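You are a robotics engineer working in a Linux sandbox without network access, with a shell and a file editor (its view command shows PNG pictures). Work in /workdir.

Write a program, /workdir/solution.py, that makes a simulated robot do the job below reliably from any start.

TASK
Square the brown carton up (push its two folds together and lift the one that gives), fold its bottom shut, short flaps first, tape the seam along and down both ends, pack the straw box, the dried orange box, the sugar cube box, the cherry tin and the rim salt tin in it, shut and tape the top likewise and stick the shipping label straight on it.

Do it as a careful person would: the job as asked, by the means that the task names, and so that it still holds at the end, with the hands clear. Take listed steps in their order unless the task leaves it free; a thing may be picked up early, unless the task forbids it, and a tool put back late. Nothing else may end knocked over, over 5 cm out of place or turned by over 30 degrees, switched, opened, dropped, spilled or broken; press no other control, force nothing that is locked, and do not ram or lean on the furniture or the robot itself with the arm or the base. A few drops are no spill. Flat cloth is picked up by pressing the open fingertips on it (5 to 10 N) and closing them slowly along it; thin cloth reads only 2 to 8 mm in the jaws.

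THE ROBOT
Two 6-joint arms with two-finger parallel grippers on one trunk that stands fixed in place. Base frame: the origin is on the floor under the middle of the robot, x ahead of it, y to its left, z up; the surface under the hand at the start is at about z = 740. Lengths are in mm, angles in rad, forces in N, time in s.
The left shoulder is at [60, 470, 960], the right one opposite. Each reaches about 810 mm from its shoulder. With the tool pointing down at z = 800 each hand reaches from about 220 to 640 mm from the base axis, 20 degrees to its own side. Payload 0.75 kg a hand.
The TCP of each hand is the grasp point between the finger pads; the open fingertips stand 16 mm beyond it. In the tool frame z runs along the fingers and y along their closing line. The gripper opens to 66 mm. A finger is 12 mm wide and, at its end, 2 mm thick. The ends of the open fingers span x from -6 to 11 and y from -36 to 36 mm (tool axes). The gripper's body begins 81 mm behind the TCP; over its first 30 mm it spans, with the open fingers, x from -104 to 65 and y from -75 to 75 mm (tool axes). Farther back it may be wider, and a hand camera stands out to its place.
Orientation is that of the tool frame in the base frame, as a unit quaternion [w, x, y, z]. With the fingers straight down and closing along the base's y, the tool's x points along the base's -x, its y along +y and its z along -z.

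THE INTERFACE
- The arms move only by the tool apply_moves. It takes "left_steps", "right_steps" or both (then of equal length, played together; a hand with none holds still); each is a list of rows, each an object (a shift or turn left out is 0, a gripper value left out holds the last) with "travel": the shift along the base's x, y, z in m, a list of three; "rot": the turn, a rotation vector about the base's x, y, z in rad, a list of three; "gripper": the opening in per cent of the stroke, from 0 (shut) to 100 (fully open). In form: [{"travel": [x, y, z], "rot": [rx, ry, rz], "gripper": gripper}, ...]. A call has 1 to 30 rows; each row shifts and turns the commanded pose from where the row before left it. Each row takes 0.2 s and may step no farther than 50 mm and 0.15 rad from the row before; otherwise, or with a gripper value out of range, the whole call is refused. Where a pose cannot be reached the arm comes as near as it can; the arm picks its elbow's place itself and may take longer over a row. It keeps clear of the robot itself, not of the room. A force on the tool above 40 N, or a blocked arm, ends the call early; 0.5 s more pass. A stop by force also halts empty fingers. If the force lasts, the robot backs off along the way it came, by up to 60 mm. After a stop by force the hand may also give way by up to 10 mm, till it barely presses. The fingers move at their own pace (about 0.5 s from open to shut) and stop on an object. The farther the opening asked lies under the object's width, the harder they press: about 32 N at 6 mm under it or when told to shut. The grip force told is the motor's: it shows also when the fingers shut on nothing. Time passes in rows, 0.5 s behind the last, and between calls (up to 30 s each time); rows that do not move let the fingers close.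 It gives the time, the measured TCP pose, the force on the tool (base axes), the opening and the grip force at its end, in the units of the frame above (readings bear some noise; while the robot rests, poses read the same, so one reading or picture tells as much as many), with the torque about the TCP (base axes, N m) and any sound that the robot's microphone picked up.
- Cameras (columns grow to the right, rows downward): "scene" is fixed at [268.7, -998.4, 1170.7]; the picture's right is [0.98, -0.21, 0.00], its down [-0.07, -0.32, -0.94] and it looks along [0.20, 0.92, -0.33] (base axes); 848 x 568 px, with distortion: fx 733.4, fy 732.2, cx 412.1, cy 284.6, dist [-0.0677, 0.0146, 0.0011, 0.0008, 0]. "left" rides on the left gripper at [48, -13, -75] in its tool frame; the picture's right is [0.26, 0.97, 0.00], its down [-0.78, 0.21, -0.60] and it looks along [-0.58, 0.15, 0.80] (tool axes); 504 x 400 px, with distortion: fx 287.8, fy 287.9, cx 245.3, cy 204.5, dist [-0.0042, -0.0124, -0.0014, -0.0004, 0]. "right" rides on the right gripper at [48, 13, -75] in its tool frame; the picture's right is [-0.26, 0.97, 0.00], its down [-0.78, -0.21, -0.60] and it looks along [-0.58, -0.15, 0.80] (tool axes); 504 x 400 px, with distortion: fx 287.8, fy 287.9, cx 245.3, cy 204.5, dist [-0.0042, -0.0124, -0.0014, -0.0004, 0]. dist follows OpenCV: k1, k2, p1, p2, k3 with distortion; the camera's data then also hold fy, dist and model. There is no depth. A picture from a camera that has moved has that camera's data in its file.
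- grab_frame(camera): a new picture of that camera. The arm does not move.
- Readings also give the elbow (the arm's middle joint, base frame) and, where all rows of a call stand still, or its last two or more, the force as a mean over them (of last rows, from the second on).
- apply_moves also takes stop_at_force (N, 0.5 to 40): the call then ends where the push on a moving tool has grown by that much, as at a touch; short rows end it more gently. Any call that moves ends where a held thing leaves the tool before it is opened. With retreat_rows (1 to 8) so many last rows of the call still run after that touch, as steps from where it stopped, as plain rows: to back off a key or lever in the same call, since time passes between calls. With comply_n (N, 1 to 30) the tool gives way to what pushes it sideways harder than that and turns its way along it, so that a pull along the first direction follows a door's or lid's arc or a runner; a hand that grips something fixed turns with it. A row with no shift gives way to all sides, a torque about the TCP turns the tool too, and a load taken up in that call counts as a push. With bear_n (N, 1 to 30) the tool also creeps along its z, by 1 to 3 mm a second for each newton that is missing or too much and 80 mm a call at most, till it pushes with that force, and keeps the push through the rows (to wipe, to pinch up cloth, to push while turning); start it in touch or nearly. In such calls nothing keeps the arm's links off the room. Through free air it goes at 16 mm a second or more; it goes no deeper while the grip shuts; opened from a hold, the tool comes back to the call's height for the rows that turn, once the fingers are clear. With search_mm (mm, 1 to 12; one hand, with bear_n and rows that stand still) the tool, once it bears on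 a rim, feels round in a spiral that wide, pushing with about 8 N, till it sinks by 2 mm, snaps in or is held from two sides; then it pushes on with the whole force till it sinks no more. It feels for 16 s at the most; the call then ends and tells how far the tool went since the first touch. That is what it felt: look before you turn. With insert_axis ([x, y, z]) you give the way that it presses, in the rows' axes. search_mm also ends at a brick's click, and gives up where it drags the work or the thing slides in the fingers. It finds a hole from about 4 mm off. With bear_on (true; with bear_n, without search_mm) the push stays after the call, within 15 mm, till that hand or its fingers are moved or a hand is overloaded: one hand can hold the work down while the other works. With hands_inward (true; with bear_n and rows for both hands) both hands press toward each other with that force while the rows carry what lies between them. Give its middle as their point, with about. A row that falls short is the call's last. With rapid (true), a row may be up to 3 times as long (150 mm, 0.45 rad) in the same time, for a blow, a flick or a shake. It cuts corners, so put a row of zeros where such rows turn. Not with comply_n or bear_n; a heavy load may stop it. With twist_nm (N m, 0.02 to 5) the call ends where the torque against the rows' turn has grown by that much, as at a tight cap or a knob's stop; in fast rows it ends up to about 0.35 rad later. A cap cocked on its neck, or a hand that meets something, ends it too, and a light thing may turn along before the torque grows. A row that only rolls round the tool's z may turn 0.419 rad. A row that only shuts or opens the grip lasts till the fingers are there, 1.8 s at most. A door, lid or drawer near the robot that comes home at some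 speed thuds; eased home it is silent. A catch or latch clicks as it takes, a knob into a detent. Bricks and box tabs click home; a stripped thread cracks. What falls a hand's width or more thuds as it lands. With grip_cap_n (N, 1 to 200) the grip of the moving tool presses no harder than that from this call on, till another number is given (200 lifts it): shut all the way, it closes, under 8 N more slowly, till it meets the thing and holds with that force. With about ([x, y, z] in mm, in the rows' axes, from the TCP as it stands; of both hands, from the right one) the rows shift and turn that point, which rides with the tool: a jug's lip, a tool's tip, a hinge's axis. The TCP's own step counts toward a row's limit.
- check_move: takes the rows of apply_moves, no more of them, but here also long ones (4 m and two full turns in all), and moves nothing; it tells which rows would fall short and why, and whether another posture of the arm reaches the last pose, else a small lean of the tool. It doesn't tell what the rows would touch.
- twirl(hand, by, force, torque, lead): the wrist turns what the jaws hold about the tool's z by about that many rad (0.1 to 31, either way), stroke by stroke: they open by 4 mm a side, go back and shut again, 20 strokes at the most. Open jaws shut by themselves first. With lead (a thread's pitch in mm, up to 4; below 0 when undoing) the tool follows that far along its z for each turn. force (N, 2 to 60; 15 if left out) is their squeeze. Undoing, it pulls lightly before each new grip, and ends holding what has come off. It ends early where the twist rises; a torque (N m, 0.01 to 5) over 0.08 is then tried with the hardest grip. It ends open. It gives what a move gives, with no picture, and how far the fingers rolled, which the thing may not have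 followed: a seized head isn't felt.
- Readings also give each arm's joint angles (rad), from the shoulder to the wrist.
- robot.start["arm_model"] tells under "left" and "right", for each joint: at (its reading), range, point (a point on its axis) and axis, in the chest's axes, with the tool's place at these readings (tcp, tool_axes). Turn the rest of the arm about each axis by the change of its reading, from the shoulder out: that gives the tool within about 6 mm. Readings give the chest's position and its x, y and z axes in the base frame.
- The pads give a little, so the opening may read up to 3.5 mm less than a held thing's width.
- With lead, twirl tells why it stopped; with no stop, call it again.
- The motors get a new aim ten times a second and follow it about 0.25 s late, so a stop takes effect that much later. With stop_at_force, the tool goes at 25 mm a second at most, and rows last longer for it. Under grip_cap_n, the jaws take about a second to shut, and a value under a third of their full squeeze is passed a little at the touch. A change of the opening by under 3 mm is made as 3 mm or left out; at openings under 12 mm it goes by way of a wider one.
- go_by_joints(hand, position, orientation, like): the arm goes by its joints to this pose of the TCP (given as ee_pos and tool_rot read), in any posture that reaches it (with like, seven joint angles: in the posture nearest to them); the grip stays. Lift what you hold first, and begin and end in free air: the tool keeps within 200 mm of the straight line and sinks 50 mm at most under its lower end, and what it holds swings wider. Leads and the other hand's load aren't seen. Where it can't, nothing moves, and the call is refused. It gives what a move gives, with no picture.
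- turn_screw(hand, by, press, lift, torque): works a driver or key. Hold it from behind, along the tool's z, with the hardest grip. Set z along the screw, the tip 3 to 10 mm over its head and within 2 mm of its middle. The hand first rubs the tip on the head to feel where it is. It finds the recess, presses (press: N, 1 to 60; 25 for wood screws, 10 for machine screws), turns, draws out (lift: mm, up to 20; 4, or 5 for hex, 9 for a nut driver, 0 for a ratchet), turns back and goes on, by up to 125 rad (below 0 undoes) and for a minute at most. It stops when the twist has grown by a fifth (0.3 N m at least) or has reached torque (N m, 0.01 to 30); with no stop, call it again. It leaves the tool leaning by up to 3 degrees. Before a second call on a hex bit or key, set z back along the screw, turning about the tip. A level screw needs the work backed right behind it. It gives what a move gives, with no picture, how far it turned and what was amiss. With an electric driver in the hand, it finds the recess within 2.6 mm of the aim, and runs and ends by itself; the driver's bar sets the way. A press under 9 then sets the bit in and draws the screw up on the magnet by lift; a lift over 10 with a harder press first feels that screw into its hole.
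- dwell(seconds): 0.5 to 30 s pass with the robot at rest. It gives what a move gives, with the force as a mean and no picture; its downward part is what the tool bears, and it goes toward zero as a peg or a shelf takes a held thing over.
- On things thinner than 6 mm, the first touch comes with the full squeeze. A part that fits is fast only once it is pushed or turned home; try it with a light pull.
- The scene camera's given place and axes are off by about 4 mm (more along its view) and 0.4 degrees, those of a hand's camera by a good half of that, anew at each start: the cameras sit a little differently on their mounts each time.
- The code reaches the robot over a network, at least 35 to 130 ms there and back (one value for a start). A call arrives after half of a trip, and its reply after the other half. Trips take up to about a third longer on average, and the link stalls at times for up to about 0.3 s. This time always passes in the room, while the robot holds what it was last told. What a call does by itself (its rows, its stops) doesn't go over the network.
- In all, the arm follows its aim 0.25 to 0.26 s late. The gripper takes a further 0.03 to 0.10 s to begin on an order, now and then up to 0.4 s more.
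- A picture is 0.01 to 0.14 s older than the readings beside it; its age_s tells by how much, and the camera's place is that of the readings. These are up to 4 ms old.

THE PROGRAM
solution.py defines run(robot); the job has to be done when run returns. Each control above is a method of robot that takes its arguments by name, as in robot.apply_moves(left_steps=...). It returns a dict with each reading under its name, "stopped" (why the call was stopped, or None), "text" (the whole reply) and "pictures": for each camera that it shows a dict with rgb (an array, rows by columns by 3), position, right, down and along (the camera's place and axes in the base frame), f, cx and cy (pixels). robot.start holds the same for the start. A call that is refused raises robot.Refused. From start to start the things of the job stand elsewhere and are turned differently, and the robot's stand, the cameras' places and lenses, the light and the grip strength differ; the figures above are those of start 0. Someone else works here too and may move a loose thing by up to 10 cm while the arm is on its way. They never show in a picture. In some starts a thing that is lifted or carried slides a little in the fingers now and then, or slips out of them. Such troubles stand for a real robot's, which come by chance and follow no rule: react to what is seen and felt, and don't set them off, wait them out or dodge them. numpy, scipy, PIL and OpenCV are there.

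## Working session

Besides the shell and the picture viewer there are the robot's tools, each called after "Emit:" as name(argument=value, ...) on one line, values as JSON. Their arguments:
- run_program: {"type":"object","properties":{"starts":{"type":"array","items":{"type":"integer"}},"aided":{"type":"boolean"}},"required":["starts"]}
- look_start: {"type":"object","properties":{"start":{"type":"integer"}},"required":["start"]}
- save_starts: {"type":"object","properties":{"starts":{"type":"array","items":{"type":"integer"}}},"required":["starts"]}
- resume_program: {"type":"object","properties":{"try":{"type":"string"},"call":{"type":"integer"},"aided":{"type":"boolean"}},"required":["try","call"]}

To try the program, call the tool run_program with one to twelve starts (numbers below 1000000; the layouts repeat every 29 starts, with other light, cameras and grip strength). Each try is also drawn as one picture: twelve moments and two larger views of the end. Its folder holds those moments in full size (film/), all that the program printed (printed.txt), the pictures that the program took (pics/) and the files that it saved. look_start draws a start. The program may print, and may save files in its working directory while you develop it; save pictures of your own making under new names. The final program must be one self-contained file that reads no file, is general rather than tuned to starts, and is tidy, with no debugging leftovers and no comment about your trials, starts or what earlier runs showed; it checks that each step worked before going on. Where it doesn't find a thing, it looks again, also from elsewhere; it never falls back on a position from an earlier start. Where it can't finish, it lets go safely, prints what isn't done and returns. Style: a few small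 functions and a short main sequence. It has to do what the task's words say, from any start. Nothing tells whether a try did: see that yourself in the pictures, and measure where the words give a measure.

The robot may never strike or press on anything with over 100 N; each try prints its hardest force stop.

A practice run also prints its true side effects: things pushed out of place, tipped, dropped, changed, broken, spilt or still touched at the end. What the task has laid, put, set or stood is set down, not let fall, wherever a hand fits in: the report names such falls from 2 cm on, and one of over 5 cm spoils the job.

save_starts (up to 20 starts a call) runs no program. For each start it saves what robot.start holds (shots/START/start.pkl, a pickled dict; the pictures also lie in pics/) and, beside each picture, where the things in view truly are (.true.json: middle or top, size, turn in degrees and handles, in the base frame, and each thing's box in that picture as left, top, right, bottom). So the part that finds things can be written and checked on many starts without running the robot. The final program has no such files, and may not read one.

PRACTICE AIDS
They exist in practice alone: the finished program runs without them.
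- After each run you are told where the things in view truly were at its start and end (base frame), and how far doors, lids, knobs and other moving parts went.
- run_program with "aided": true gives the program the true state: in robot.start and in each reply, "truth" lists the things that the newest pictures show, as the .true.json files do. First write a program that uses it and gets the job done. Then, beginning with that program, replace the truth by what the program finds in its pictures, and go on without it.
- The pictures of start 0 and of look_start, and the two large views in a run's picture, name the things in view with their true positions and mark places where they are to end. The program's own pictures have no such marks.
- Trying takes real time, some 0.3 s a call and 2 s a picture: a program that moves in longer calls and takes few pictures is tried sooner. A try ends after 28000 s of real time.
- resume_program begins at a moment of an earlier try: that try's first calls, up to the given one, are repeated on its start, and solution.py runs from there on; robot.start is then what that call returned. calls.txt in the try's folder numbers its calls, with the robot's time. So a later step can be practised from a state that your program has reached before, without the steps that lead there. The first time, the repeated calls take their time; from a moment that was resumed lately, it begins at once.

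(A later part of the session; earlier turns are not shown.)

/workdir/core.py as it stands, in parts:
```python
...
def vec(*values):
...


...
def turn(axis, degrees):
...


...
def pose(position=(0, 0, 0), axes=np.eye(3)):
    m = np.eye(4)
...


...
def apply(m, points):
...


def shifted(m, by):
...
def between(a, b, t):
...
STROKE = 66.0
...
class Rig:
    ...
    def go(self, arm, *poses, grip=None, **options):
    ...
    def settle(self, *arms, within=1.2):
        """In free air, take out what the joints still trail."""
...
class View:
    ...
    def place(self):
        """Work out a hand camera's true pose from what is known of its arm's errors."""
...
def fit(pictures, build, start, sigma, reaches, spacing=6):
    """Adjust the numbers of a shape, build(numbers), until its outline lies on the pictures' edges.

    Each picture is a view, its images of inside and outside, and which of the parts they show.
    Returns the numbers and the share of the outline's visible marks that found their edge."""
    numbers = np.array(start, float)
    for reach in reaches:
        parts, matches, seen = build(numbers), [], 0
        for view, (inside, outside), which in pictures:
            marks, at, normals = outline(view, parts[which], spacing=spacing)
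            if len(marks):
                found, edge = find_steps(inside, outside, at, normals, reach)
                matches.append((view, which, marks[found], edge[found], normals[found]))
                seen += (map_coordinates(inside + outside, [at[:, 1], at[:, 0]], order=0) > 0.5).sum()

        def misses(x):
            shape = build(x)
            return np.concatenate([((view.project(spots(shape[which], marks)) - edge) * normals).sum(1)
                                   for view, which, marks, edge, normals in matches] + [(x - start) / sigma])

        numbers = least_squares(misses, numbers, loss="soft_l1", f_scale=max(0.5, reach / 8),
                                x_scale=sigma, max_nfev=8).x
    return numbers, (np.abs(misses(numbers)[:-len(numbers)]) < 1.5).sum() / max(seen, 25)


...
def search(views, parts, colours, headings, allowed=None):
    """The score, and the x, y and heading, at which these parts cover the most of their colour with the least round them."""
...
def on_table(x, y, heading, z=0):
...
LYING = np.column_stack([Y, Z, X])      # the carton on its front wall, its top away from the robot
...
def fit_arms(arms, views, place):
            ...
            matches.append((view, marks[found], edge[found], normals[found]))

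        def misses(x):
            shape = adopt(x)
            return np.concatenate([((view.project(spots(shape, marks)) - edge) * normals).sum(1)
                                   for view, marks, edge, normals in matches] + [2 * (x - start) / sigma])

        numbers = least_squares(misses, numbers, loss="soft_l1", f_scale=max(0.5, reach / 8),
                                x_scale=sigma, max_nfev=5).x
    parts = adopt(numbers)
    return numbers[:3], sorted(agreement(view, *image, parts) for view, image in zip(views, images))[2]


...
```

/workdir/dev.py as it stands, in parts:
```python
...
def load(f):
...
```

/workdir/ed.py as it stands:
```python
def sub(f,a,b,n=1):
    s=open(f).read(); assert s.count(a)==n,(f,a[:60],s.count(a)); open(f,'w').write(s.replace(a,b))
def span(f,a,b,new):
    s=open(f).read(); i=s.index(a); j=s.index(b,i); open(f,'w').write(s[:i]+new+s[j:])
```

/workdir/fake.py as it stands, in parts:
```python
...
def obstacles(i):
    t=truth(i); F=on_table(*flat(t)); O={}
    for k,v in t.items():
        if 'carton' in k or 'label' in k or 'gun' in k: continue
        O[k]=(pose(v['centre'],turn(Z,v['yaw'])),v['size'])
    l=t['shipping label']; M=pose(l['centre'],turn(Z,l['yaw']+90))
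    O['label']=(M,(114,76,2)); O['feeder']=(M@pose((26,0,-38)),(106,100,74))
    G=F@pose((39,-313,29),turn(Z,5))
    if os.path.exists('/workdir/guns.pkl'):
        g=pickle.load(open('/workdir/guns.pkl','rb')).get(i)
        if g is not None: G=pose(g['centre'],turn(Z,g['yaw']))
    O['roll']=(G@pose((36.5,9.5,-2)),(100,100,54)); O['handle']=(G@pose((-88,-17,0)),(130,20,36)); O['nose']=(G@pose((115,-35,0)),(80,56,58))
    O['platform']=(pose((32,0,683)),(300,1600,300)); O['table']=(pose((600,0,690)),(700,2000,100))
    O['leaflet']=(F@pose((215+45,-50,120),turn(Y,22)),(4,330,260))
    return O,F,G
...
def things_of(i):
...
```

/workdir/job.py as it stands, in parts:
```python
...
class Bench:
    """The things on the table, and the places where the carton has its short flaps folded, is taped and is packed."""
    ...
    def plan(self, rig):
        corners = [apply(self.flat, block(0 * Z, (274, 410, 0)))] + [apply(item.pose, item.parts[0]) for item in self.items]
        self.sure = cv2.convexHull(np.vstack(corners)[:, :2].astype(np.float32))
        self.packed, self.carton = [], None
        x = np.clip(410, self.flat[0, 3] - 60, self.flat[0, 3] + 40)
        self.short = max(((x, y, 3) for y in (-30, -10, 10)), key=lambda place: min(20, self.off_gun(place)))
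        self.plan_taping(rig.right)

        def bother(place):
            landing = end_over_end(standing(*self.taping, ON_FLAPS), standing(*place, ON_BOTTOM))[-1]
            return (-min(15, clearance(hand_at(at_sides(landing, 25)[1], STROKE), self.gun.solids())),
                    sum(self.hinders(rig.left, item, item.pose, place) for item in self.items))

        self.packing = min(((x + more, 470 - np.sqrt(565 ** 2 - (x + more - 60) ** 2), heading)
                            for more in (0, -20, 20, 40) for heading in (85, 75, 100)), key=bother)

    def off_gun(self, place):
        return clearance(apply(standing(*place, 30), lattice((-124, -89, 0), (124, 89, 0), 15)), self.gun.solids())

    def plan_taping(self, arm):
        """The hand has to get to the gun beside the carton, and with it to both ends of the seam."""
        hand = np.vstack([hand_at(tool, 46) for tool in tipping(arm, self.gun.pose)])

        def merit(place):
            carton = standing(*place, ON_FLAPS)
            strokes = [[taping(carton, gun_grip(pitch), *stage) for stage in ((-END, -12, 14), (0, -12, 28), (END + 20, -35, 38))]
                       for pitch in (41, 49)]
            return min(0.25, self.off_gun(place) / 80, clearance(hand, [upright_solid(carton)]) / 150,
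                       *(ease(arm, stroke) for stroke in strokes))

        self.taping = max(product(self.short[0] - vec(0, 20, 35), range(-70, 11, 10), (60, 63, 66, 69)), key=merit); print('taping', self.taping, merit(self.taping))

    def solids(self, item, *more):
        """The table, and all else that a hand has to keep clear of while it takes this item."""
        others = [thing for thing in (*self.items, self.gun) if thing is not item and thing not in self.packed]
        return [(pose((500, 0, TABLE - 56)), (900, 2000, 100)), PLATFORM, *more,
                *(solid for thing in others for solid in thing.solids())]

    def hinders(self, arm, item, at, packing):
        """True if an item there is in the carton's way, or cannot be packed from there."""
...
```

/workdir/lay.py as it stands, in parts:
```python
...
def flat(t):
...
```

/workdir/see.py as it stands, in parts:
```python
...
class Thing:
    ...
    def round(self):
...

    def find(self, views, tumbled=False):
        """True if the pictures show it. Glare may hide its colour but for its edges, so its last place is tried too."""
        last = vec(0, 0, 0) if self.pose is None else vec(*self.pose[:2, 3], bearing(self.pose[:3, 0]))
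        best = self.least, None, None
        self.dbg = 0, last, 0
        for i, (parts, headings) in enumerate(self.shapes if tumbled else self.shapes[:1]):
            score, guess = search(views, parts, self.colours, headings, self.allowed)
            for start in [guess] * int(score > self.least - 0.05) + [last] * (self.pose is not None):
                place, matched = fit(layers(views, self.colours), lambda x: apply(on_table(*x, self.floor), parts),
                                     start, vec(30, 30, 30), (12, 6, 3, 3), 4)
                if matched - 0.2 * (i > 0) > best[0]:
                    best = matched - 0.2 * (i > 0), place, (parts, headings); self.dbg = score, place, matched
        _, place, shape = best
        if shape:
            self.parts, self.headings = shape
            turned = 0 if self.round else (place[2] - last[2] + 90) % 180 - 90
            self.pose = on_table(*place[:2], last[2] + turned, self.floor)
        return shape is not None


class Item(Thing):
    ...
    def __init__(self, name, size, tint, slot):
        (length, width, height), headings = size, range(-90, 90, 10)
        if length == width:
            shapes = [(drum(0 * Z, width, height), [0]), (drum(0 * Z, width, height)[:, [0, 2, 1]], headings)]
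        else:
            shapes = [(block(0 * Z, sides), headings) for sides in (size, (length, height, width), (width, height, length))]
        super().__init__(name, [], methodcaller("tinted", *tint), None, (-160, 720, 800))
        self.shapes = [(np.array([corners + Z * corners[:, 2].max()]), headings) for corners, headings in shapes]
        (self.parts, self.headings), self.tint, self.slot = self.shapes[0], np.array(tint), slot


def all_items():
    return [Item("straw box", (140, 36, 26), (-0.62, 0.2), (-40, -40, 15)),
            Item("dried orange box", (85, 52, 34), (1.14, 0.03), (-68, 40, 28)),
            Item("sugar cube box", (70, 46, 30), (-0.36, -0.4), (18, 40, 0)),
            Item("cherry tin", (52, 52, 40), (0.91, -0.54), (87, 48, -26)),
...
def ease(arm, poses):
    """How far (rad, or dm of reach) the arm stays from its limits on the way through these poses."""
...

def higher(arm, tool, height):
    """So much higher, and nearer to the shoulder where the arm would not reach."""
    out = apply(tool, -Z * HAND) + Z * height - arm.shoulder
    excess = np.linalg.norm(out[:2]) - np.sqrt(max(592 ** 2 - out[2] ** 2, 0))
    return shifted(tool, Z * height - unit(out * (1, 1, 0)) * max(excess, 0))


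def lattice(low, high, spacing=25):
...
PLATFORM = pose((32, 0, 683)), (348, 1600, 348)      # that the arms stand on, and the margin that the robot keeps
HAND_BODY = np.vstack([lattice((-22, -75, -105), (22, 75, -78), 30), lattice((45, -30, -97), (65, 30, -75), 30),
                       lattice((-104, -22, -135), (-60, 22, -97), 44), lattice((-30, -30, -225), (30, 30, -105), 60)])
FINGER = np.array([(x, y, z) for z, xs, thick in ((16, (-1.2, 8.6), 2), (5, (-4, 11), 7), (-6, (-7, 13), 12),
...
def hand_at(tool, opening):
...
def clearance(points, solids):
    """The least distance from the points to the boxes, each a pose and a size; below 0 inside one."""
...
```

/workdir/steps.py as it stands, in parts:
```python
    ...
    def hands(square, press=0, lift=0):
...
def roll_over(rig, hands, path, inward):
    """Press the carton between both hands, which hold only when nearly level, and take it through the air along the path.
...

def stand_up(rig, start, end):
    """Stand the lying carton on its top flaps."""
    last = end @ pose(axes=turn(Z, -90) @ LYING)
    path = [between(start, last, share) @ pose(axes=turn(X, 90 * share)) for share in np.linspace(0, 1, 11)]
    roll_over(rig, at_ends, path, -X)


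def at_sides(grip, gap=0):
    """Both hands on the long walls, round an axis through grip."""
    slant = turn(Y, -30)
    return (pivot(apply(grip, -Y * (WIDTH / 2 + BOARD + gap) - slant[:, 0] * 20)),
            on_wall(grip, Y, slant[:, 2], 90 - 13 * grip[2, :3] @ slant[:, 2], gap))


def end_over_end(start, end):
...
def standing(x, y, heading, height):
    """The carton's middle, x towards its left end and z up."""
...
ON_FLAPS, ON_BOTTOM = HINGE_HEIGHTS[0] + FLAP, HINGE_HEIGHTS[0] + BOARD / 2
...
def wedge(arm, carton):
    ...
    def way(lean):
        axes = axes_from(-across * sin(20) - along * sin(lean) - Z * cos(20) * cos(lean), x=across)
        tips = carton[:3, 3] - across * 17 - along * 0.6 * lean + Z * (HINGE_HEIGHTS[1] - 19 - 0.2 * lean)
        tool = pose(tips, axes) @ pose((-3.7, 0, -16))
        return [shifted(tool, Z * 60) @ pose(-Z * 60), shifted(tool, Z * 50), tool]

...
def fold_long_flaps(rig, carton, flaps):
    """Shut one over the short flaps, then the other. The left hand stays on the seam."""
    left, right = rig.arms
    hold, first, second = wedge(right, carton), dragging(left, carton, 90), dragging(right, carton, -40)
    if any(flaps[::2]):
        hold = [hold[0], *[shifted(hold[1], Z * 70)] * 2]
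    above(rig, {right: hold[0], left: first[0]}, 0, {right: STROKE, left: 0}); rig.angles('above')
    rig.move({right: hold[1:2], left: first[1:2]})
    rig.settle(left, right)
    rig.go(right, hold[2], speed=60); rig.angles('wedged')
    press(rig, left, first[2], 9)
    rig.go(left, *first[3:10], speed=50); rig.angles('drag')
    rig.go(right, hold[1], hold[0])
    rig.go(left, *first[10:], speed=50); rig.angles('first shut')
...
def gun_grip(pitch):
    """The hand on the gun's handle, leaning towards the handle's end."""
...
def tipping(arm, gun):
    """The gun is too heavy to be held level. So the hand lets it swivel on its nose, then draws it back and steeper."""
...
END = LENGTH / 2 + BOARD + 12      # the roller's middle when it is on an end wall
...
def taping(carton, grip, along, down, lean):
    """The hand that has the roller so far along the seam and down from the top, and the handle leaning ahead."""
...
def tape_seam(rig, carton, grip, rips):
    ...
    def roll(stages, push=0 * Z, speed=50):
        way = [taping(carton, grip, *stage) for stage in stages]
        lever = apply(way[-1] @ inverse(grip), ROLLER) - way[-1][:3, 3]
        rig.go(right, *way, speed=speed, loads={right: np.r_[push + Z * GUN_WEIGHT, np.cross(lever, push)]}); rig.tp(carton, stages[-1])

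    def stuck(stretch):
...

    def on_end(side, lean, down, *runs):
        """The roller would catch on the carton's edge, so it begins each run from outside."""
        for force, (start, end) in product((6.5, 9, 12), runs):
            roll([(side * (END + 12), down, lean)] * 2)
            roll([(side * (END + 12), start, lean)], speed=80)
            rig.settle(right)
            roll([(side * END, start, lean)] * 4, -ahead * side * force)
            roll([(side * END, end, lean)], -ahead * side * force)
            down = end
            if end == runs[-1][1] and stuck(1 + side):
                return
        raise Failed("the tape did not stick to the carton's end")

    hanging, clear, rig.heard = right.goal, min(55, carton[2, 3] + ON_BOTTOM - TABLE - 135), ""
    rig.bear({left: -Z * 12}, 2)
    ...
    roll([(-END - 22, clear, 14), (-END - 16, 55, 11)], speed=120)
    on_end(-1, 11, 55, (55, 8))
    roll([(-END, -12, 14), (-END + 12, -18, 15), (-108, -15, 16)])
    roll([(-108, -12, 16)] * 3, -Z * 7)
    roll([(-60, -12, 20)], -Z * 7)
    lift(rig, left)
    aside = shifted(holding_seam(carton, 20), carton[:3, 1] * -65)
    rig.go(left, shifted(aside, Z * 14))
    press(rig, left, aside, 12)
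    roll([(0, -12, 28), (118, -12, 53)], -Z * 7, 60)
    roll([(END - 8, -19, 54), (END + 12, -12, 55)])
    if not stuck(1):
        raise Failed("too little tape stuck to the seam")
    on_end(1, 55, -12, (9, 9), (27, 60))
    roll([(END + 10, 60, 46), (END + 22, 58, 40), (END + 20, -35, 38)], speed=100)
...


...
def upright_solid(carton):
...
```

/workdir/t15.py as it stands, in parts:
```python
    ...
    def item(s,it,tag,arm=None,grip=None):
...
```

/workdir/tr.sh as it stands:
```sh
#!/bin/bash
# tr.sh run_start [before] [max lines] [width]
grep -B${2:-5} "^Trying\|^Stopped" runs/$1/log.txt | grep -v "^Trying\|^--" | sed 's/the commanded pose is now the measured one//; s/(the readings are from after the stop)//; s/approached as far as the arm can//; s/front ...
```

```bash
cd /workdir; cat > /tmp/e.py <<'E'
from ed import *
sub('core.py','x_scale=sigma, max_nfev=5','x_scale=sigma, max_nfev=20')
sub('core.py','x_scale=sigma, max_nfev=8','x_scale=sigma, max_nfev=14')
sub('see.py','''            turned = 0 if self.round else (place[2] - last[2] + 90) % 180 - 90
            self.pose = on_table(*place[:2], last[2] + turned, self.floor)
''','''            self.pose = on_table(*place[:2], self.heading(place[2], last[2]), self.floor)
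''')
sub('see.py','''    def find(self, views, tumbled=False):''','''    def heading(self, seen, last):
        return (seen + 90) % 180 - 90

    def find(self, views, tumbled=False):''')
sub('see.py','''np.array(tint), slot

''','''np.array(tint), slot

    def heading(self, seen, last):
        """Of those that look alike, the nearest to the last one."""
        return last if self.round else last + (seen - last + 90) % 180 - 90

''')
sub('see.py','lattice((-104, -22, -135), (-60, 22, -97), 44)','lattice((-104, -22, -135), (-60, 22, -97), 22)')
sub('see.py','lattice((-22, -75, -105), (22, 75, -78), 30)','lattice((-22, -75, -105), (22, 75, -78), 27)')
sub('see.py','''def higher(arm, tool, height):''','''def higher(arm, tool, height, reach=592):''')
sub('see.py','max(592 ** 2 - out','max(reach ** 2 - out')
sub('steps.py','''        way = [taping(carton, grip, *stage) for stage in stages]
''','''        way = [higher(right, taping(carton, grip, *stage), 0, 599) for stage in stages]
''')
sub('steps.py','''    def on_end(side, lean, down, *runs):
        """The roller would catch on the carton's edge, so it begins each run from outside."""
        for force, (start, end) in product((6.5, 9, 12), runs):
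            roll([(side * (END + 12), down, lean)] * 2)
            roll([(side * (END + 12), start, lean)], speed=80)
            rig.settle(right)
            roll([(side * END, start, lean)] * 4, -ahead * side * force)
            roll([(side * END, end, lean)], -ahead * side * force)
            down = end
            if end == runs[-1][1] and stuck(1 + side):
                return
''','''    def on_end(side, last, *runs):
        """The roller would catch on the carton's edge, so it begins each run from outside."""
        for force, run in product((6.5, 9, 12), runs):
            roll([(side * (END + 12), *last)] * 2)
            roll([(side * (END + 12), *run[0])], speed=80)
            rig.settle(right)
            roll([(side * END, *run[0])] * 4, -ahead * side * force)
            roll([(side * END, *stage) for stage in run[1:] or run], -ahead * side * force)
            last = run[-1]
            if run is runs[-1] and stuck(1 + side):
                return
''')
sub('steps.py','''    on_end(-1, 11, 55, (55, 8))
    roll([(-END, -12, 14), (-END + 12, -18, 15), (-108, -15, 16)])
    roll([(-108, -12, 16)] * 3, -Z * 7)
    roll([(-60, -12, 20)], -Z * 7)
''','''    on_end(-1, (55, 11), [(55, 11), (28, 11), (9, 15)])
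    roll([(-END, -12, 22), (-END + 12, -18, 23), (-108, -15, 24)])
    roll([(-108, -12, 24)] * 3, -Z * 7)
    roll([(-60, -12, 26)], -Z * 7)
''')
sub('steps.py','roll([(0, -12, 28), (118, -12, 53)], -Z * 7, 60)','roll([(0, -12, 32), (118, -12, 53)], -Z * 7, 60)')
sub('steps.py','on_end(1, 55, -12, (9, 9), (27, 60))','on_end(1, (-12, 55), [(9, 55)], [(27, 55), (60, 55)])')
sub('steps.py','''    if any(flaps[::2]):
        hold = [hold[0], *[shifted(hold[1], Z * 70)] * 2]''','''    if any(flaps[::2]):
        hold = [hold[0], *[higher(right, hold[1], 70)] * 2]''')
sub('steps.py','return [shifted(tool, Z * 60) @ pose(-Z * 60), shifted(tool, Z * 50), tool]','return [higher(arm, tool @ pose(-Z * 60), 60), shifted(tool, Z * 50), tool]')
span('job.py','''        x = np.clip(410''','''    def solids(self, item''','''        x = np.clip(410, self.flat[0, 3] - 60, self.flat[0, 3] + 40)
        self.short = max(((x, y, 3) for y in (-30, -10, 10)), key=lambda place: min(
            20, self.off_gun(place), self.hand_room(at_ends, stood(standing(*place, ON_FLAPS)))))
        self.plan_taping(rig.right)

        def bother(place):
            landing = end_over_end(standing(*self.taping, ON_FLAPS), standing(*place, ON_BOTTOM))[-1]
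            return (-min(15, self.hand_room(at_sides, landing)),
                    sum(self.hinders(rig.left, item, item.pose, place) for item in self.items))

        self.packing = min(((x + more, 470 - np.sqrt(565 ** 2 - (x + more - 60) ** 2), heading)
                            for more in (0, -20, 20, 40) for heading in (85, 75, 100)), key=bother)

    def off_gun(self, place):
        return clearance(apply(standing(*place, 30), lattice((-124, -89, 0), (124, 89, 0), 15)), self.gun.solids())

    def hand_room(self, hands, carton):
        """How far the right hand stays from the gun while it takes hold of the carton or lets it go."""
        return clearance(np.vstack([hand_at(hands(carton, gap)[1], STROKE) for gap in (0, 25)]), self.gun.solids())

    def plan_taping(self, arm):
        """The hand has to get to the gun beside the carton, with it to both ends of the seam, and then to the empty carton."""
        hand = np.vstack([hand_at(tool, 46) for tool in tipping(arm, self.gun.pose)])

        def merit(place):
            carton = standing(*place, ON_FLAPS)
            strokes = [[taping(carton, gun_grip(pitch), *stage) for stage in ((-END, 9, 15), (0, -12, 32), (END + 12, -12, 55))]
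                       for pitch in (41, 51)]
            return min(0.25, self.off_gun(place) / 80, clearance(hand, [upright_solid(carton)]) / 150,
                       *(ease(arm, stroke) for stroke in strokes),
                       1 if self.packed else self.hand_room(at_sides, end_over_end(carton, carton)[0]) / 120)

        self.taping = max(product(self.short[0] - vec(0, 20, 35), range(-70, 21, 10), (60, 63, 66, 69)), key=merit); print('taping', self.taping, merit(self.taping))

''')
span('steps.py','def stand_up(','def at_sides','''def stood(carton):
    """The pose of the carton that stands on its top flaps, in its own axes."""
    return carton @ pose(axes=turn(Z, -90) @ LYING @ turn(X, 90))


def stand_up(rig, start, end):
    last = stood(end) @ pose(axes=turn(X, -90))
    path = [between(start, last, share) @ pose(axes=turn(X, 90 * share)) for share in np.linspace(0, 1, 11)]
    roll_over(rig, at_ends, path, -X)


''')
E
python3 /tmp/e.py; cat > t35.py <<'E'
from t23 import *
import io,contextlib,time
for i in range(29):
    b=Bench.__new__(Bench); b.items,b.gun,b.label,b.flat=things_of(i); t=time.time()
    o=io.StringIO()
    with contextlib.redirect_stdout(o): b.plan(g)
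    p=end_over_end(standing(*b.taping,ON_FLAPS),standing(*b.packing,ON_BOTTOM))
    c=[round(v) for v in (b.hand_room(at_ends,stood(standing(*b.short,ON_FLAPS))),b.hand_room(at_sides,p[0]),b.hand_room(at_sides,p[-1]))]
    print(i,'gun',np.round(b.gun.pose[:2,3]),'short',np.round(b.short),'tape',np.round(b.taping),o.getvalue().split()[-1][:4],'pack',np.round(b.packing),c,round(time.time()-t,1))
E
OMP_NUM_THREADS=1 python3 t35.py
```

```text
0 gun [ 520. -372.] short [415. -30.   3.] tape [415. -70.  60.] 0.25 pack [415.  30.  85.] [37, 98, 72] 0.7
1 gun [ 598. -224.] short [410. -30.   3.] tape [390. -40.  60.] 0.25 pack [410.  26.  85.] [40, 91, 19] 1.3
2 gun [ 515. -309.] short [415. -30.   3.] tape [415. -70.  60.] 0.25 pack [415.  30.  85.] [27, 38, 30] 0.8
3 gun [ 477. -300.] short [410. -30.   3.] tape [410. -50.  60.] 0.25 pack [410.  26.  85.] [24, 37, 28] 1.3
4 gun [ 620. -344.] short [410. -30.   3.] tape [410. -70.  60.] 0.25 pack [410.  26.  85.] [41, 122, 65] 0.9
5 gun [ 502. -225.] short [410. -10.   3.] tape [375.  20.  69.] 0.16 pack [430.  43.  75.] [30, 20, 20] 0.7
6 gun [ 535. -384.] short [410. -30.   3.] tape [410. -70.  60.] 0.25 pack [390.  11.  75.] [43, 85, 71] 0.9
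7 gun [ 412. -307.] short [410. -30.   3.] tape [410. -40.  60.] 0.25 pack [410.  26.  75.] [14, 33, 28] 0.7
8 gun [ 478. -329.] short [410. -30.   3.] tape [410. -60.  60.] 0.25 pack [410.  26.  85.] [27, 34, 30] 0.8
9 gun [ 572. -217.] short [465. -10.   3.] tape [430.   0.  63.] 0.09 pack [465.  76.  85.] [30, 32, 20] 0.7
10 gun [ 480. -339.] short [410. -30.   3.] tape [410. -70.  60.] 0.25 pack [410.  26.  85.] [29, 35, 32] 0.9
11 gun [ 460. -327.] short [410. -30.   3.] tape [410. -70.  60.] 0.25 pack [410.  26.  85.] [18, 42, 30] 1.0
12 gun [ 545. -430.] short [410. -30.   3.] tape [410. -70.  60.] 0.25 pack [410.  26.  85.] [78, 120, 92] 1.1
13 gun [ 546. -356.] short [410. -30.   3.] tape [410. -70.  60.] 0.25 pack [410.  26.  85.] [30, 62, 32] 1.0
14 gun [ 521. -394.] short [415. -30.   3.] tape [415. -70.  60.] 0.25 pack [415.  30.  85.] [49, 110, 87] 1.2
15 gun [ 523. -360.] short [415. -30.   3.] tape [415. -70.  60.] 0.25 pack [415.  30.  85.] [34, 82, 59] 1.3
16 gun [ 473. -301.] short [410. -30.   3.] tape [410. -50.  60.] 0.25 pack [410.  26.  85.] [24, 34, 28] 1.1
17 gun [ 521. -253.] short [410. -30.   3.] tape [375.   0.  66.] 0.24 pack [430.  43.  85.] [30, 31, 20] 1.2
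18 gun [ 513. -351.] short [415. -30.   3.] tape [415. -70.  60.] 0.25 pack [415.  30.  85.] [30, 37, 34] 1.3
19 gun [ 422. -417.] short [410. -30.   3.] tape [410. -70.  60.] 0.25 pack [390.  11.  85.] [21, 72, 26] 1.1
20 gun [ 514. -364.] short [415. -30.   3.] tape [415. -70.  60.] 0.25 pack [415.  30.  85.] [35, 85, 63] 1.3
21 gun [ 517. -278.] short [410. -30.   3.] tape [390. -20.  63.] 0.25 pack [410.  26.  85.] [24, 30, 20] 1.1
22 gun [ 471. -299.] short [410. -30.   3.] tape [410. -70.  60.] 0.25 pack [410.  26.  85.] [24, 33, 26] 0.9
23 gun [ 526. -333.] short [410. -30.   3.] tape [410. -70.  60.] 0.25 pack [410.  26.  85.] [27, 37, 30] 0.8
24 gun [ 438. -246.] short [410. -30.   3.] tape [390. -20.  63.] 0.25 pack [390.  11.  75.] [15, 31, 4] 0.9
25 gun [ 572. -259.] short [410. -30.   3.] tape [410. -20.  69.] 0.25 pack [410.  26.  85.] [29, 36, 21] 0.9
26 gun [ 506. -348.] short [410. -30.   3.] tape [410. -70.  60.] 0.25 pack [410.  26.  85.] [30, 46, 36] 1.1
27 gun [ 470. -298.] short [410. -30.   3.] tape [410. -50.  60.] 0.25 pack [410.  26.  85.] [24, 34, 24] 1.2
28 gun [ 424. -312.] short [410. -30.   3.] tape [410. -20.  63.] 0.25 pack [410.  26.  75.] [14, 37, 30] 1.1
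```

```bash
cd /workdir; for f in runs/*/log.txt; do s=${f#*start}; s=${s%/*}; l=$(grep -m1 "tape g seen" $f | sed 's/.*true //; s/tilt.*//'); [ -n "$l" ] && echo "$((s%29)) $s $l"; done | sort -n | uniq; sed -n 1,30p g2.py | cut -c1-200
```

```text
0 0 [514.0, -363.0, 769.0] 5.0 
0 29 [514.0, -363.0, 769.0] 5.0 
1 59 [591.0, -234.0, 769.0] 1.0 
2 31 [514.0, -313.0, 769.0] 5.0 
5 34 [493.0, -229.0, 769.0] -6.0 
5 63 [493.0, -229.0, 769.0] -6.0 
6 35 [538.0, -410.0, 769.0] -3.0 
7 65 [414.0, -313.0, 769.0] 5.0 
9 38 [564.0, -213.0, 769.0] 5.0 
9 67 [564.0, -213.0, 769.0] 5.0 
9 9 [564.0, -213.0, 769.0] 5.0 
11 11 [464.0, -330.0, 769.0] 5.0 
11 69 [464.0, -330.0, 769.0] 5.0 
12 41 [542.0, -404.0, 769.0] -7.0 
16 45 [469.0, -310.0, 769.0] 2.0 
16 74 [469.0, -310.0, 769.0] 2.0 
17 46 [522.0, -237.0, 769.0] -9.0 
17 75 [522.0, -237.0, 769.0] -9.0 
19 48 [414.0, -413.0, 769.0] 5.0 
21 79 [519.0, -289.0, 769.0] -12.0 
22 51 [472.0, -295.0, 769.0] 11.0 
23 52 [506.0, -306.0, 769.0] -7.0 
24 24 [433.0, -244.0, 769.0] 16.0 
24 82 [433.0, -244.0, 769.0] 16.0 
25 83 [565.0, -263.0, 769.0] -7.0 
26 84 [507.0, -328.0, 769.0] 4.0 
27 56 [464.0, -313.0, 769.0] 5.0 
28 86 [420.0, -276.0, 769.0] -2.0 
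from cols import *
v=views(0)[0]
for z in(760,800,833):
    print(z,v.on_level([(216,200),(186,380),(152,568),(35,200)],z).round())
print(v.on_level([(270,245),(290,400),(312,568)],740).round())
for z in (740,780,800,833,860,960): print(z,v.project([[60,470,z],[60,-470,z]]).round())
import pickle
s=pickle.load(open('shots/0/start.pkl','rb')); print([k for k in s]); print(s['text'][:100])
for i in range(29):
    d=truth(i); g=d.get('red tape gun'); l=d.get('shipping label')
    k=d['brown carton back wall']; a=np.array(k['axis']); h=np.degrees(np.arctan2(-a[1],-a[0])); F=pose(np.array(k['centre'])+turn(Z,h)@Y*85,turn(Z,h)); F[2,3]=0
    loc=lambda t:apply(inverse(F),t['centre'])[:2].round().astype(int).tolist()
    print(i,F[:2,3].round().astype(int),round(h),'gun',g and (g['centre'][:2],g['yaw']),'lab',l and (l['centre'][:2],l['yaw']),[loc(d[n]) for n in('straw box','dried orange box','sugar cube box','cher
```

```bash
cd /workdir; cat > /tmp/e.py <<'E'
from ed import *
import pickle,glob,re,numpy as np
G=pickle.load(open('guns.pkl','rb'))
for f in glob.glob('runs/*/log.txt'):
    s=int(re.search(r'start(\d+)',f).group(1)); m=re.search(r'tape g seen true \[(.*?)\] (\S+)',open(f).read())
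    if m and int(f[5:8])>=92: G[s%29]=dict(centre=[float(v) for v in m.group(1).split(',')],yaw=float(m.group(2)))
pickle.dump(G,open('guns.pkl','wb'))
span('job.py','''        def bother(place):''','''    def off_gun''','''        def bother(place):
            landing = end_over_end(standing(*self.taping, ON_FLAPS), standing(*place, ON_BOTTOM))[-1]
            return (-min(15, self.hand_room(at_sides, landing), 100 * ease(rig.right, [at_sides(landing)[1]])),
                    sum(self.hinders(rig.left, item, item.pose, place) for item in self.items))

        self.packing = min(((x + more, 470 - np.sqrt(reach ** 2 - (x + more - 60) ** 2), heading)
                            for reach in (565, 540) for more in (0, -20, 20, 40) for heading in (85, 75, 100)), key=bother)

''')
E
python3 /tmp/e.py; OMP_NUM_THREADS=1 python3 t35.py
```

```text
0 gun [ 514. -363.] short [415. -30.   3.] tape [415. -70.  60.] 0.25 pack [415.  30.  85.] [34, 80, 59] 1.4
1 gun [ 591. -234.] short [410. -30.   3.] tape [390. -40.  60.] 0.25 pack [410.  26.  85.] [35, 86, 28] 1.3
2 gun [ 514. -313.] short [415. -30.   3.] tape [415. -70.  60.] 0.25 pack [415.  30.  85.] [27, 35, 30] 1.4
3 gun [ 477. -300.] short [410. -30.   3.] tape [410. -50.  60.] 0.25 pack [410.  26.  85.] [24, 37, 28] 1.7
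4 gun [ 620. -344.] short [410. -30.   3.] tape [410. -70.  60.] 0.25 pack [410.  26.  85.] [41, 122, 65] 1.5
5 gun [ 493. -229.] short [410. -10.   3.] tape [390.  10.  69.] 0.16 pack [430.  43.  75.] [30, 20, 20] 1.3
6 gun [ 538. -410.] short [410. -30.   3.] tape [410. -70.  60.] 0.25 pack [390.  11.  75.] [63, 111, 92] 1.1
7 gun [ 414. -313.] short [410. -30.   3.] tape [410. -50.  60.] 0.25 pack [410.  26.  75.] [14, 31, 30] 0.9
8 gun [ 478. -329.] short [410. -30.   3.] tape [410. -60.  60.] 0.25 pack [410.  26.  85.] [27, 34, 30] 1.1
9 gun [ 564. -213.] short [465. -10.   3.] tape [430.   0.  63.] 0.12 pack [465.  76.  85.] [30, 35, 21] 0.9
10 gun [ 480. -339.] short [410. -30.   3.] tape [410. -70.  60.] 0.25 pack [410.  26.  85.] [29, 35, 32] 0.9
11 gun [ 464. -330.] short [410. -30.   3.] tape [410. -70.  60.] 0.25 pack [410.  26.  85.] [21, 45, 32] 0.8
12 gun [ 542. -404.] short [410. -30.   3.] tape [410. -70.  60.] 0.25 pack [410.  26.  85.] [57, 98, 70] 0.9
13 gun [ 546. -356.] short [410. -30.   3.] tape [410. -70.  60.] 0.25 pack [410.  26.  85.] [30, 62, 32] 0.8
14 gun [ 521. -394.] short [415. -30.   3.] tape [415. -70.  60.] 0.25 pack [415.  30.  85.] [49, 110, 87] 0.9
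15 gun [ 523. -360.] short [415. -30.   3.] tape [415. -70.  60.] 0.25 pack [415.  30.  85.] [34, 82, 59] 1.0
16 gun [ 469. -310.] short [410. -30.   3.] tape [410. -60.  60.] 0.25 pack [410.  26.  85.] [24, 31, 30] 0.8
17 gun [ 522. -237.] short [410. -30.   3.] tape [375.  20.  69.] 0.24 pack [430.  43.  85.] [30, 29, 20] 0.8
18 gun [ 513. -351.] short [415. -30.   3.] tape [415. -70.  60.] 0.25 pack [415.  30.  85.] [30, 37, 34] 0.9
19 gun [ 414. -413.] short [410. -10.   3.] tape [410. -70.  60.] 0.25 pack [410.  26.  85.] [29, 67, 30] 0.7
20 gun [ 514. -364.] short [415. -30.   3.] tape [415. -70.  60.] 0.25 pack [415.  30.  85.] [35, 85, 63] 0.9
21 gun [ 519. -289.] short [410. -30.   3.] tape [390. -30.  63.] 0.25 pack [410.  26.  85.] [24, 32, 20] 0.9
22 gun [ 472. -295.] short [410. -30.   3.] tape [410. -60.  60.] 0.25 pack [410.  26.  85.] [24, 35, 23] 1.1
23 gun [ 506. -306.] short [410. -30.   3.] tape [410. -30.  63.] 0.25 pack [410.  26.  85.] [24, 31, 30] 1.2
24 gun [ 433. -244.] short [410. -30.   3.] tape [390.   0.  66.] 0.25 pack [430.  77.  75.] [14, 34, 12] 1.4
25 gun [ 565. -263.] short [410. -30.   3.] tape [410. -20.  66.] 0.25 pack [410.  26.  85.] [28, 40, 20] 1.3
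26 gun [ 507. -328.] short [410. -30.   3.] tape [410. -70.  60.] 0.25 pack [410.  26.  85.] [28, 45, 32] 1.5
27 gun [ 464. -313.] short [410. -30.   3.] tape [410. -70.  60.] 0.25 pack [410.  26.  85.] [22, 31, 30] 1.3
28 gun [ 420. -276.] short [410. -30.   3.] tape [375.   0.  66.] 0.25 pack [410.  59.  75.] [14, 31, 30] 1.2
```

```bash
cd /workdir; ./tr.sh 097_start83 6 60 190 | grep -v "^#[0-9]* to \[" | head -50
```

```text
#82 down -2.8000000000000007 [413, 126, 744] -75.0 1 in [370, 113, 831] -75.0 lw=2.0
#85 25 [416, 116, 742] -76.0 0 in [373, 105, 829] -76.0 lw=2.0
#86 35 =
#86  l p[380 250 767] e[  4.5 -11.7   7.8] er[-1.  -1.3 -0.7] F[ 7 -3 -6] w0.0 q[0.4 0.4 2.2 1.1 0.4 1.3]
#86  r p[477 -86 859] e[-11.4  15.1   1.5] er[0.4 0.2 1.7] F[12  8 -4] w66.0 q[ 0.6  0.6  1.4  0.5  0.8 -2.4]
apart -29.904833977318024
#106 down -1.1000000000000005 [417, 119, 742] -76.0 0 in [373, 108, 829] -76.0 lw=2.0
#109 25 [419, 110, 742] -77.0 0 in [376, 100, 828] -77.0 lw=2.0
#110 35 =
#110  l p[387 241 768] e[  3.1 -11.2   7.1] er[-0.8 -1.2 -1. ] F[ 2 -2 -6] w0.0 q[0.4 0.4 2.2 1.  0.4 1.3]
#110  r p[477 -98 861] e[-10.5  14.8   1.2] er[0.8 0.3 1.6] F[10  6 -3] w66.0 q[ 0.6  0.6  1.4  0.5  0.8 -2.4]
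apart -28.365784743501127
#317 free [409, -61, 792] 175.0 90 in [416, 25, 748] 175.0 kB=90 kT=1 fB=90 lw=87.7 rw=87.7
== mark flipped at call 317
#323 located [410.   26.1 792.8] 85.0 sq 88.3 [0 0 0 0] m 0.9 | #323  [409, -61, 792] 175.0 90 in [416, 25, 748] 175.0 kB=90 kT=1 fB=90 rw=87.7
== mark upright at call 324
#327 straw  seen true [312, 435, 753] -122.0 tilt 0  est [312.4 437.6  57.2] score 0.77 m 0.93
  #331 >> ['stopped in row 3 (left hand): the force on the tool passed its limit at 50 N ; ']
#590 back gun [574, -269, 930] -7.0 64 779.0 grip at [-64.2 -16.3 -15.2] beta 50.7 w 21.7 F 24.5 e [1. 1. 1.] [ 0.11  1.92 -2.7 ] 
#591 nose down gun [606, -266, 837] -7.0 30 736.0 grip at [-67.1 -15.8  -9.6] beta 42.7 w 21.8 F 24.8 e [3. 2. 5.] [-0.14  0.93 -2.57] 
#593 lying gun [574, -264, 769] -7.0 0 739.0 grip at [-62.7 -15.5  -1.5] beta 12.9 w 21.9 F 13.1 e [ 1.  0. -1.] [-0.19  0.66 -2.47] 
#595 let go gun [574, -264, 769] -7.0 0 740.0 grip at [-62.3 -14.8 140. ] beta 12.0 w 45.9 F 0.1 e [ 1.  1. -3.] [-0.13  1.01 -2.56] STALE
#598 tape g seen true [574, -264, 769] -7.0 tilt 0 STALE est [ 569.6 -264.7   -7.3] score 0.89 m 0.98
```

```bash
cd /workdir; ./tr.sh 097_start75 12 60 170;  ./tr.sh 097_start69 4 60 170; grep -A4 "^Trying" runs/097_start69/log.txt | cut -c1-170
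```

```text
#69 tape g seen true [522, -237, 769] -9.0 tilt 0  est [ 520.5 -238.3   -9.1] score 0.86 m 0.94
#71 shippi seen true [478, -448, 815] -82.0 tilt 0  est [ 475.7 -450.4    8. ] score 0.87 m 0.91
taping (np.float64(375.0), 0, 69) 0.25
== mark bench at call 71
#74 sugar  seen true [629, 339, 755] 85.0 tilt 0  est [629.5 339.3  85.8] score 0.57 m 0.70
#81 sugar  gripped true [637, 336, 755] 94.0 tilt 0  w 53.1 e [ 3.3 -2.3  0.1] F [-1.  1.  4.] held [633.1 336.9 755.3]
#83 sugar  lifted true [638, 336, 975] 99.0 tilt 9  w 49.8 e [ 0.7 -2.  -1.4] F [-18.   2.  -6.] held [630.2 337.2 978.7]
#87 sugar  over true [441, 331, 786] 103.0 tilt 9  w 49.8 e [ 0.7  0.8 -0.4] F [ 3. -0.  2.]
#88 sugar  down true [446, 320, 757] 105.0 tilt 3  w 49.3 e [0.6 1.  1.9] F [-6.  2.  5.]
#90 sugar  left true [447, 319, 755] 105.0 tilt 0  w 63.3 e [ 1.2 -0.4  0.3] F [ 1. -0. -5.]
#95 rim sa seen true [518, 297, 754] -115.0 tilt 0  est [516.1 297.  -14.9] score 0.36 m 0.48
#101 rim sa gripped true [595, 346, 754] -121.0 tilt 0  w 0.0 e [-1.8  2.7 -1.9] F [-4.  2.  2.] held [514.3 299.7 752.1]
#207 drag [339, -77, 877] -21.0 90 in [370, 4, 922] -21.0 kB=37 lB=99 lw=88.0 rB=95 rw=88.0
#209 first shut [331, -78, 876] -23.0 90 in [365, 2, 921] -23.0 kB=90 fT=5 lB=90 lw=88.0 rB=90
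#214 helping [331, -78, 876] -23.0 90 in [365, 1, 921] -23.0 kB=90 lB=90 lw=87.7 rB=90 rw=87.7
#220 aside [332, -78, 876] -23.0 90 in [365, 2, 921] -23.0 kB=90 lB=90 lw=87.7 rB=90 rw=87.7
#228 drag [331, -81, 876] -23.0 90 in [364, -1, 921] -23.0 kB=90 fB=39 lB=90 lw=87.7 rB=90 rw=87.7
#229 second shut [332, -78, 876] -23.0 90 in [365, 2, 921] -23.0 kB=90 fB=88 lB=90 lw=87.7 rB=90 rw=87.7
#231 left off [332, -77, 876] -23.0 90 in [366, 2, 921] -23.0 kB=90 fB=88 lB=90 lw=87.7 rB=90 rw=87.7
#235 clamped [332, -78, 876] -23.0 90 in [365, 2, 921] -23.0 kB=90 fB=88 lB=90 lw=87.7 rB=90 rw=87.7
#235  l p[325  30 938] e[2.  0.1 5.6] er[-1.2  0.   0.5] F[ 1  0 22] w0.0 q[0.8 0.3 2.1 2.  0.6 0.8]
#237 off [332, -77, 876] -23.0 90 in [366, 3, 921] -23.0 kB=90 fB=51 lB=90 lw=87.7 rB=90
== mark long at call 237
#241 located [369.2   0.7 877. ] 66.1 sq 91.8 [50 80 50 80] m 0.54 | #241  =
#331 dried  left true [478, -21, 764] 174.0 tilt 0  w 64.0 e [-1.1 -0.9  1.8] F [-10.  16.  -6.]
  inside dried orange box 0.072
#337 sugar  seen true [503, 217, 755] 179.0 tilt 0  est [503.1 223.    0.3] score 0.78 m 0.90
#342 sugar  gripped true [423, 199, 755] 179.0 tilt 0  w 0.0 e [-1.9 -1.  -1.6] F [-3.  2.  2.] held [501.3 222.  753.3]
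Trying again, as the fingers missed the sugar cube box.
#352 located [410.7  27.5 792.8] 85.7 sq 88.4 [0 0 0 0] m 0.89 | #352  =
  inside sugar cube box 0.0
  inside sugar cube box 0.0
  inside sugar cube box 0.0
```

```bash
cd /workdir; python3 tp.py 097 2>&1 | cut -c1-220 | head -40; grep -n "to \[\|heard\|in hand\|hanging" runs/097_start83/log.txt | sed -n 28,62p | cut -c1-130
```

```text
59 |-138,60 F-10,-1 |-138,6 F1,-10 R R R |115,-10 F-11,-4 x3 RRRR |134,10 F20,0 R |135,11 F19,-0 |135,30 F10,-6 R |134,58 F7,0 R S [1, 6, 3] True
59 |-139,67 F-10,-5 |-137,20 F-6,-11 RSR R R |106,-12 F-8,0 x-2 RRRR |136,17 F17,-4 R |136,17 F16,-5 |137,42 F14,-8 R |135,67 F8,1 SR S  [2, 6, 3] True
63 |-142,56 F-11,0 |-141,3 F1,-10 R R R |111,-11 F-6,-0 x0 RRRR |130,8 F8,-5 R |130,8 F9,-5 |130,31 F7,-7 R |131,61 F7,1 R S [1, 6, 3] True
63 |-142,64 F-11,-4 R |-140,16 F-5,-10 SR R R |101,-11 F-8,0 x1 RRRR |131,22 F7,-7 R |133,23 F8,-6 |132,43 F13,-5 R |132,72 F8,1 SR S  [2, 6, 3] True
65 |-139,58 F-11,-4 |-140,8 F-5,-10 R R R |110,-11 F-10,-2 x2 RRRRR |135,14 F15,-4 R |136,14 F15,-4 |134,32 F16,-4 R |135,62 F7,2 R S [1, 7, 3] True
65 |-139,61 F-10,-4 R |-138,14 F-4,-11 SR R R |108,-12 F-8,2 x-8 RRRRR |134,13 F15,-4 R |135,13 F16,-5 |136,38 F7,-8 R |136,66 F8,1 RSR S  [2, 7, 4] True
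67 |-143,52 F-8,-4 R |-139,-2 F5,-11  Trying again, as the right arm cannot reach [ 545.  -60. 112
69 |-143,55 F-10,-2 |-143,9 F-6,-11 R R R |106,-12 F-9,-2 x1 RRRRR |129,9 F15,-3 R |129,10 F14,-2 |129,32 F16,-3 R |130,62 F7,2 R S [1, 7, 3] True
69 |-143,58 F-8,-8 |-141,12 F-4,-11 RSR R R |104,-12 F-7,1 x0 RRRR |130,12 F12,-6 R |129,12 F14,-6 |131,33 F14,-6 R |131,61 F10,1 RSR S  [2, 6, 4] True
74 |-135,58 F-9,-4 |-136,14 F-4,-11 R R R |112,-12 F-9,-4 x-0 RRRRR |138,9 F14,-2 R |137,8 F13,-2 |138,34 F11,-4 R |137,60 F8,2 R S [1, 7, 3] True
74 |-135,58 F-11,-5 R |-134,14 F-4,-11 SR R R |112,-11 F-8,-0 x-2 RRRRR |136,8 F14,-4 R |136,8 F14,-4 |140,36 F8,-7 R |137,63 F8,1 RSR S  [2, 7, 4] True
75 |-140,60 F-10,-5 |-139,14 F-3,-10 R R R |109,-12 F-7,-0 x-3 RRRR |131,11 F8,-7 R |133,12 F8,-7 |133,36 F12,-5 R |132,64 F7,0 R S [1, 6, 3] True
75 |-142,59 F-12,-6 R |-140,13 F-6,-12 SR R R |112,-11 F-7,1 x-4 RRRRR |133,15 F14,-5 R |134,16 F12,-6 |133,38 F14,-8 R |132,61 F8,1 RSR S  [2, 7, 4] True
79 |-147,60 F-12,-1 |-147,9 F2,-10 |-149,60 F-8,-6 |-147,5 F1,-10 R R |100,-11 F-7,-2 x-6 RRRR |125,22 F13,-3 R |124,22 F11,-4 |124,43 F12,-6 |125,76 F5,-0 R S [1, 5, 2] True
79 |-147,59 F-10,-6 |-146,14 F-4,-10 |-146,66 F-9,-6 R |-148,19 F-6,-11 SR R R |99,-12 F-7,-0 x-8 RRRR |125,22 F9,-6 R |125,22 F8,-6 |126,42 F12,-7 |126,69 F7,1 RSR S [2, 6, 3] True
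82 |-140,58 F-11,-2 |-141,10 F-3,-11 R R R |109,-11 F-10,-2 x-2 RRRR |131,9 F8,-6 R |132,10 F7,-6 |131,34 F9,-7 R |132,61 F7,1 R S [1, 6, 3] True
82 |-140,57 F-10,-6 |-142,12 F-5,-11 RSR R R |107,-12 F-7,1 x-4 RRRRR |131,8 F13,-5 R |130,8 F12,-6 |133,34 F13,-7 R |132,62 F6,0 RSR S  [2, 7, 4] True
83 |-145,57 F-10,-3 |-144,6 F-1,-9 R R R |107,-11 F-9,-3 x-2 RRRR |129,17 F12,-4 R |130,18 F7,-7 |130,37 F16,-4 |128,64 F5,1 R S [1, 6, 2] True
83 |-144,61 F-9,-7 |-145,14 F-5,-10 |-142,64 F-10,-6 R |-145,18 F-5,-11 SR |98,-11 F-8,-2 x-27 S  Trying again, as too little tape stuck to the seam.
83 |-143,63 F-9,-7 |-144,18 F-4,-10 R SR R |103,-12 F-8,0 x-4 RRRRR |128,9 F12,-4 R |128,9 F12,-5 |128,35 F8,-7 R |129,65 F7,1 RSR S  [3, 7, 4] True
84 |-141,58 F-9,-4 |-141,8 F-0,-11 R R R |111,-11 F-8,-2 x-6 RRRR |133,12 F10,-5 R |133,12 F9,-5 |133,35 F15,-5 R |131,62 F7,2 R S [1, 6, 3] True
84 |-141,61 F-11,-4 R |-141,14 F-4,-10 SR R R |110,-11 F-8,1 x-8 RRRRR |131,9 F12,-4 R |131,8 F11,-6 |134,33 F12,-8 R |133,61 F7,2 RSR S  [2, 7, 4] True
86 |-142,58 F-12,-4 |-141,12 F-6,-11 R R R |107,-11 F-6,-0 x-1 RRRR |133,13 F12,-4 R |132,13 F11,-5 |133,36 F12,-5 R |132,65 F6,2 R S [1, 6, 3] True
86 |-140,60 F-13,-6 R |-141,15 F-5,-11 SR R R |104,-11 F-5,0 x-1 RRRR |131,15 F12,-7 R |133,16 F12,-6 |133,37 F12,-7 R |132,65 F8,1 RSR S  [2, 6, 4] True
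119:  #287 >> ['heard: snap']
223:#559 hanging gun [418.0, -432.0, 1024.0] 73.0 92 869.0 grip at [-53.8 -24.7  -2.7] beta 42.2 w 21.7 F 24.6 e [ 2. -0. -2.] [ 0
224:in hand (array([-52.23, -16.22,  -6.11,   0.71,  41.78]), np.float64(0.489247311827957))
226:#563 to [-152   55   11] beta 42 roller -162 52 across -5 psi 11 F -0 2 e [-0. -0.  3.] #563  front [376.0, -98.0, 792.0] 150.
227:#564 to [-148   55   11] beta 43 roller -159 54 across -7 psi 12 F -3 -4 e [-0. -1.  1.] #564  =
228:#565 to [-148   55   11] beta 43 roller -159 54 across -7 psi 12 F -4 -4 e [-0. -1.  1.] #565  =
229:#569 to [-136   55   11] beta 43 roller -144 61 across -5 psi 12 F -9 -7 e [ 5. -2. -5.] #569  =
230:#570 to [-136    8   11] beta 44 roller -145 14 across -10 psi 13 F -5 -10 e [ 7. -3. -5.] #570  front [376.0, -99.0, 792.0] 1
231:#571 to [-148    8   11] beta 44 roller -158 5 across -11 psi 12 F 6 -6 e [ 1. -1.  5.] #571  =
232:#572 to [-148   55   11] beta 43 roller -161 51 across -9 psi 12 F -0 0 e [-1. -0.  5.] #572  =
233:  #574 >> ['heard: rip']
234:#574 to [-136   55   11] beta 44 roller -142 64 across -11 psi 13 F -10 -6 e [ 9. -3. -8.] #574  =
235:  #575 >> ['heard: snap, rip']
236:#575 to [-136    8   11] beta 46 roller -145 18 across -17 psi 14 F -5 -11 e [ 11.  -5. -10.] #575  =
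237:#576 to [-108  -15   16] beta 47 roller -124 -12 across -22 psi 17 F -6 -1 e [-1. -3. -1.] #576  =
238:#577 to [-108  -12   16] beta 48 roller -132 -8 across -23 psi 19 F -2 2 e [-2. -1. -3.] #577  =
239:#578 to [-60 -12  20] beta 50 roller -97 -13 across -30 psi 28 F -2 4 e [-2. -1. -3.] #578  =
240:  #584 >> ['heard: snap']
241:#584 to [118 -12  53] beta 50 roller 98 -11 across -27 psi 57 F -8 -2 e [ 1. -0. -8.] #584  front [376.0, -99.0, 792.0] 150.0 
242:#585 to [148 -12  55] beta 51 roller 137 -13 across -32 psi 54 F -10 -4 e [ 1. -2.  3.] #585  =
269:#663 hanging gun [417.0, -433.0, 1021.0] 76.0 93 865.0 grip at [-55.7 -25.1  -3.4] beta 43.0 w 21.7 F 24.5 e [ 1. -1. -3.] [ 0
270:in hand (array([-53.37, -17.21,  -6.16,   0.69,  43.02]), np.float64(0.42857142857142855))
272:#667 to [-152   55   11] beta 44 roller -163 51 across -4 psi 12 F -1 0 e [-1.  0.  6.] #667  front [378.0, -106.0, 792.0] 151
273:#668 to [-148   55   11] beta 43 roller -159 53 across -2 psi 12 F -4 -4 e [-1. -1.  3.] #668  =
274:#669 to [-148   55   11] beta 43 roller -159 53 across -2 psi 12 F -3 -4 e [-1. -1.  3.] #669  =
275:#673 to [-136   55   11] beta 44 roller -143 63 across -3 psi 12 F -9 -7 e [ 4. -1. -6.] #673  =
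276:  #674 >> ['heard: rip']
277:#674 to [-136    8   11] beta 45 roller -144 18 across -8 psi 13 F -4 -10 e [ 6. -2. -8.] #674  =
278:#675 to [-108  -15   16] beta 45 roller -121 -11 across -11 psi 17 F -5 -1 e [ 0. -2. -2.] #675  =
279:  #676 >> ['heard: snap, rip']
280:#676 to [-108  -12   16] beta 45 roller -119 -11 across -9 psi 17 F -1 4 e [ 1. -1.  1.] #676  =
281:  #677 >> ['heard: rip']
282:#677 to [-60 -12  20] beta 45 roller -77 -11 across -8 psi 22 F -3 4 e [-2.  0. -1.] #677  =
283:  #683 >> ['heard: rip, rip, rip, rip, rip']
284:#683 to [118 -12  53] beta 45 roller 103 -12 across -4 psi 55 F -8 0 e [-0.  0. -5.] #683  front [378.0, -106.0, 792.0] 151.0 
```

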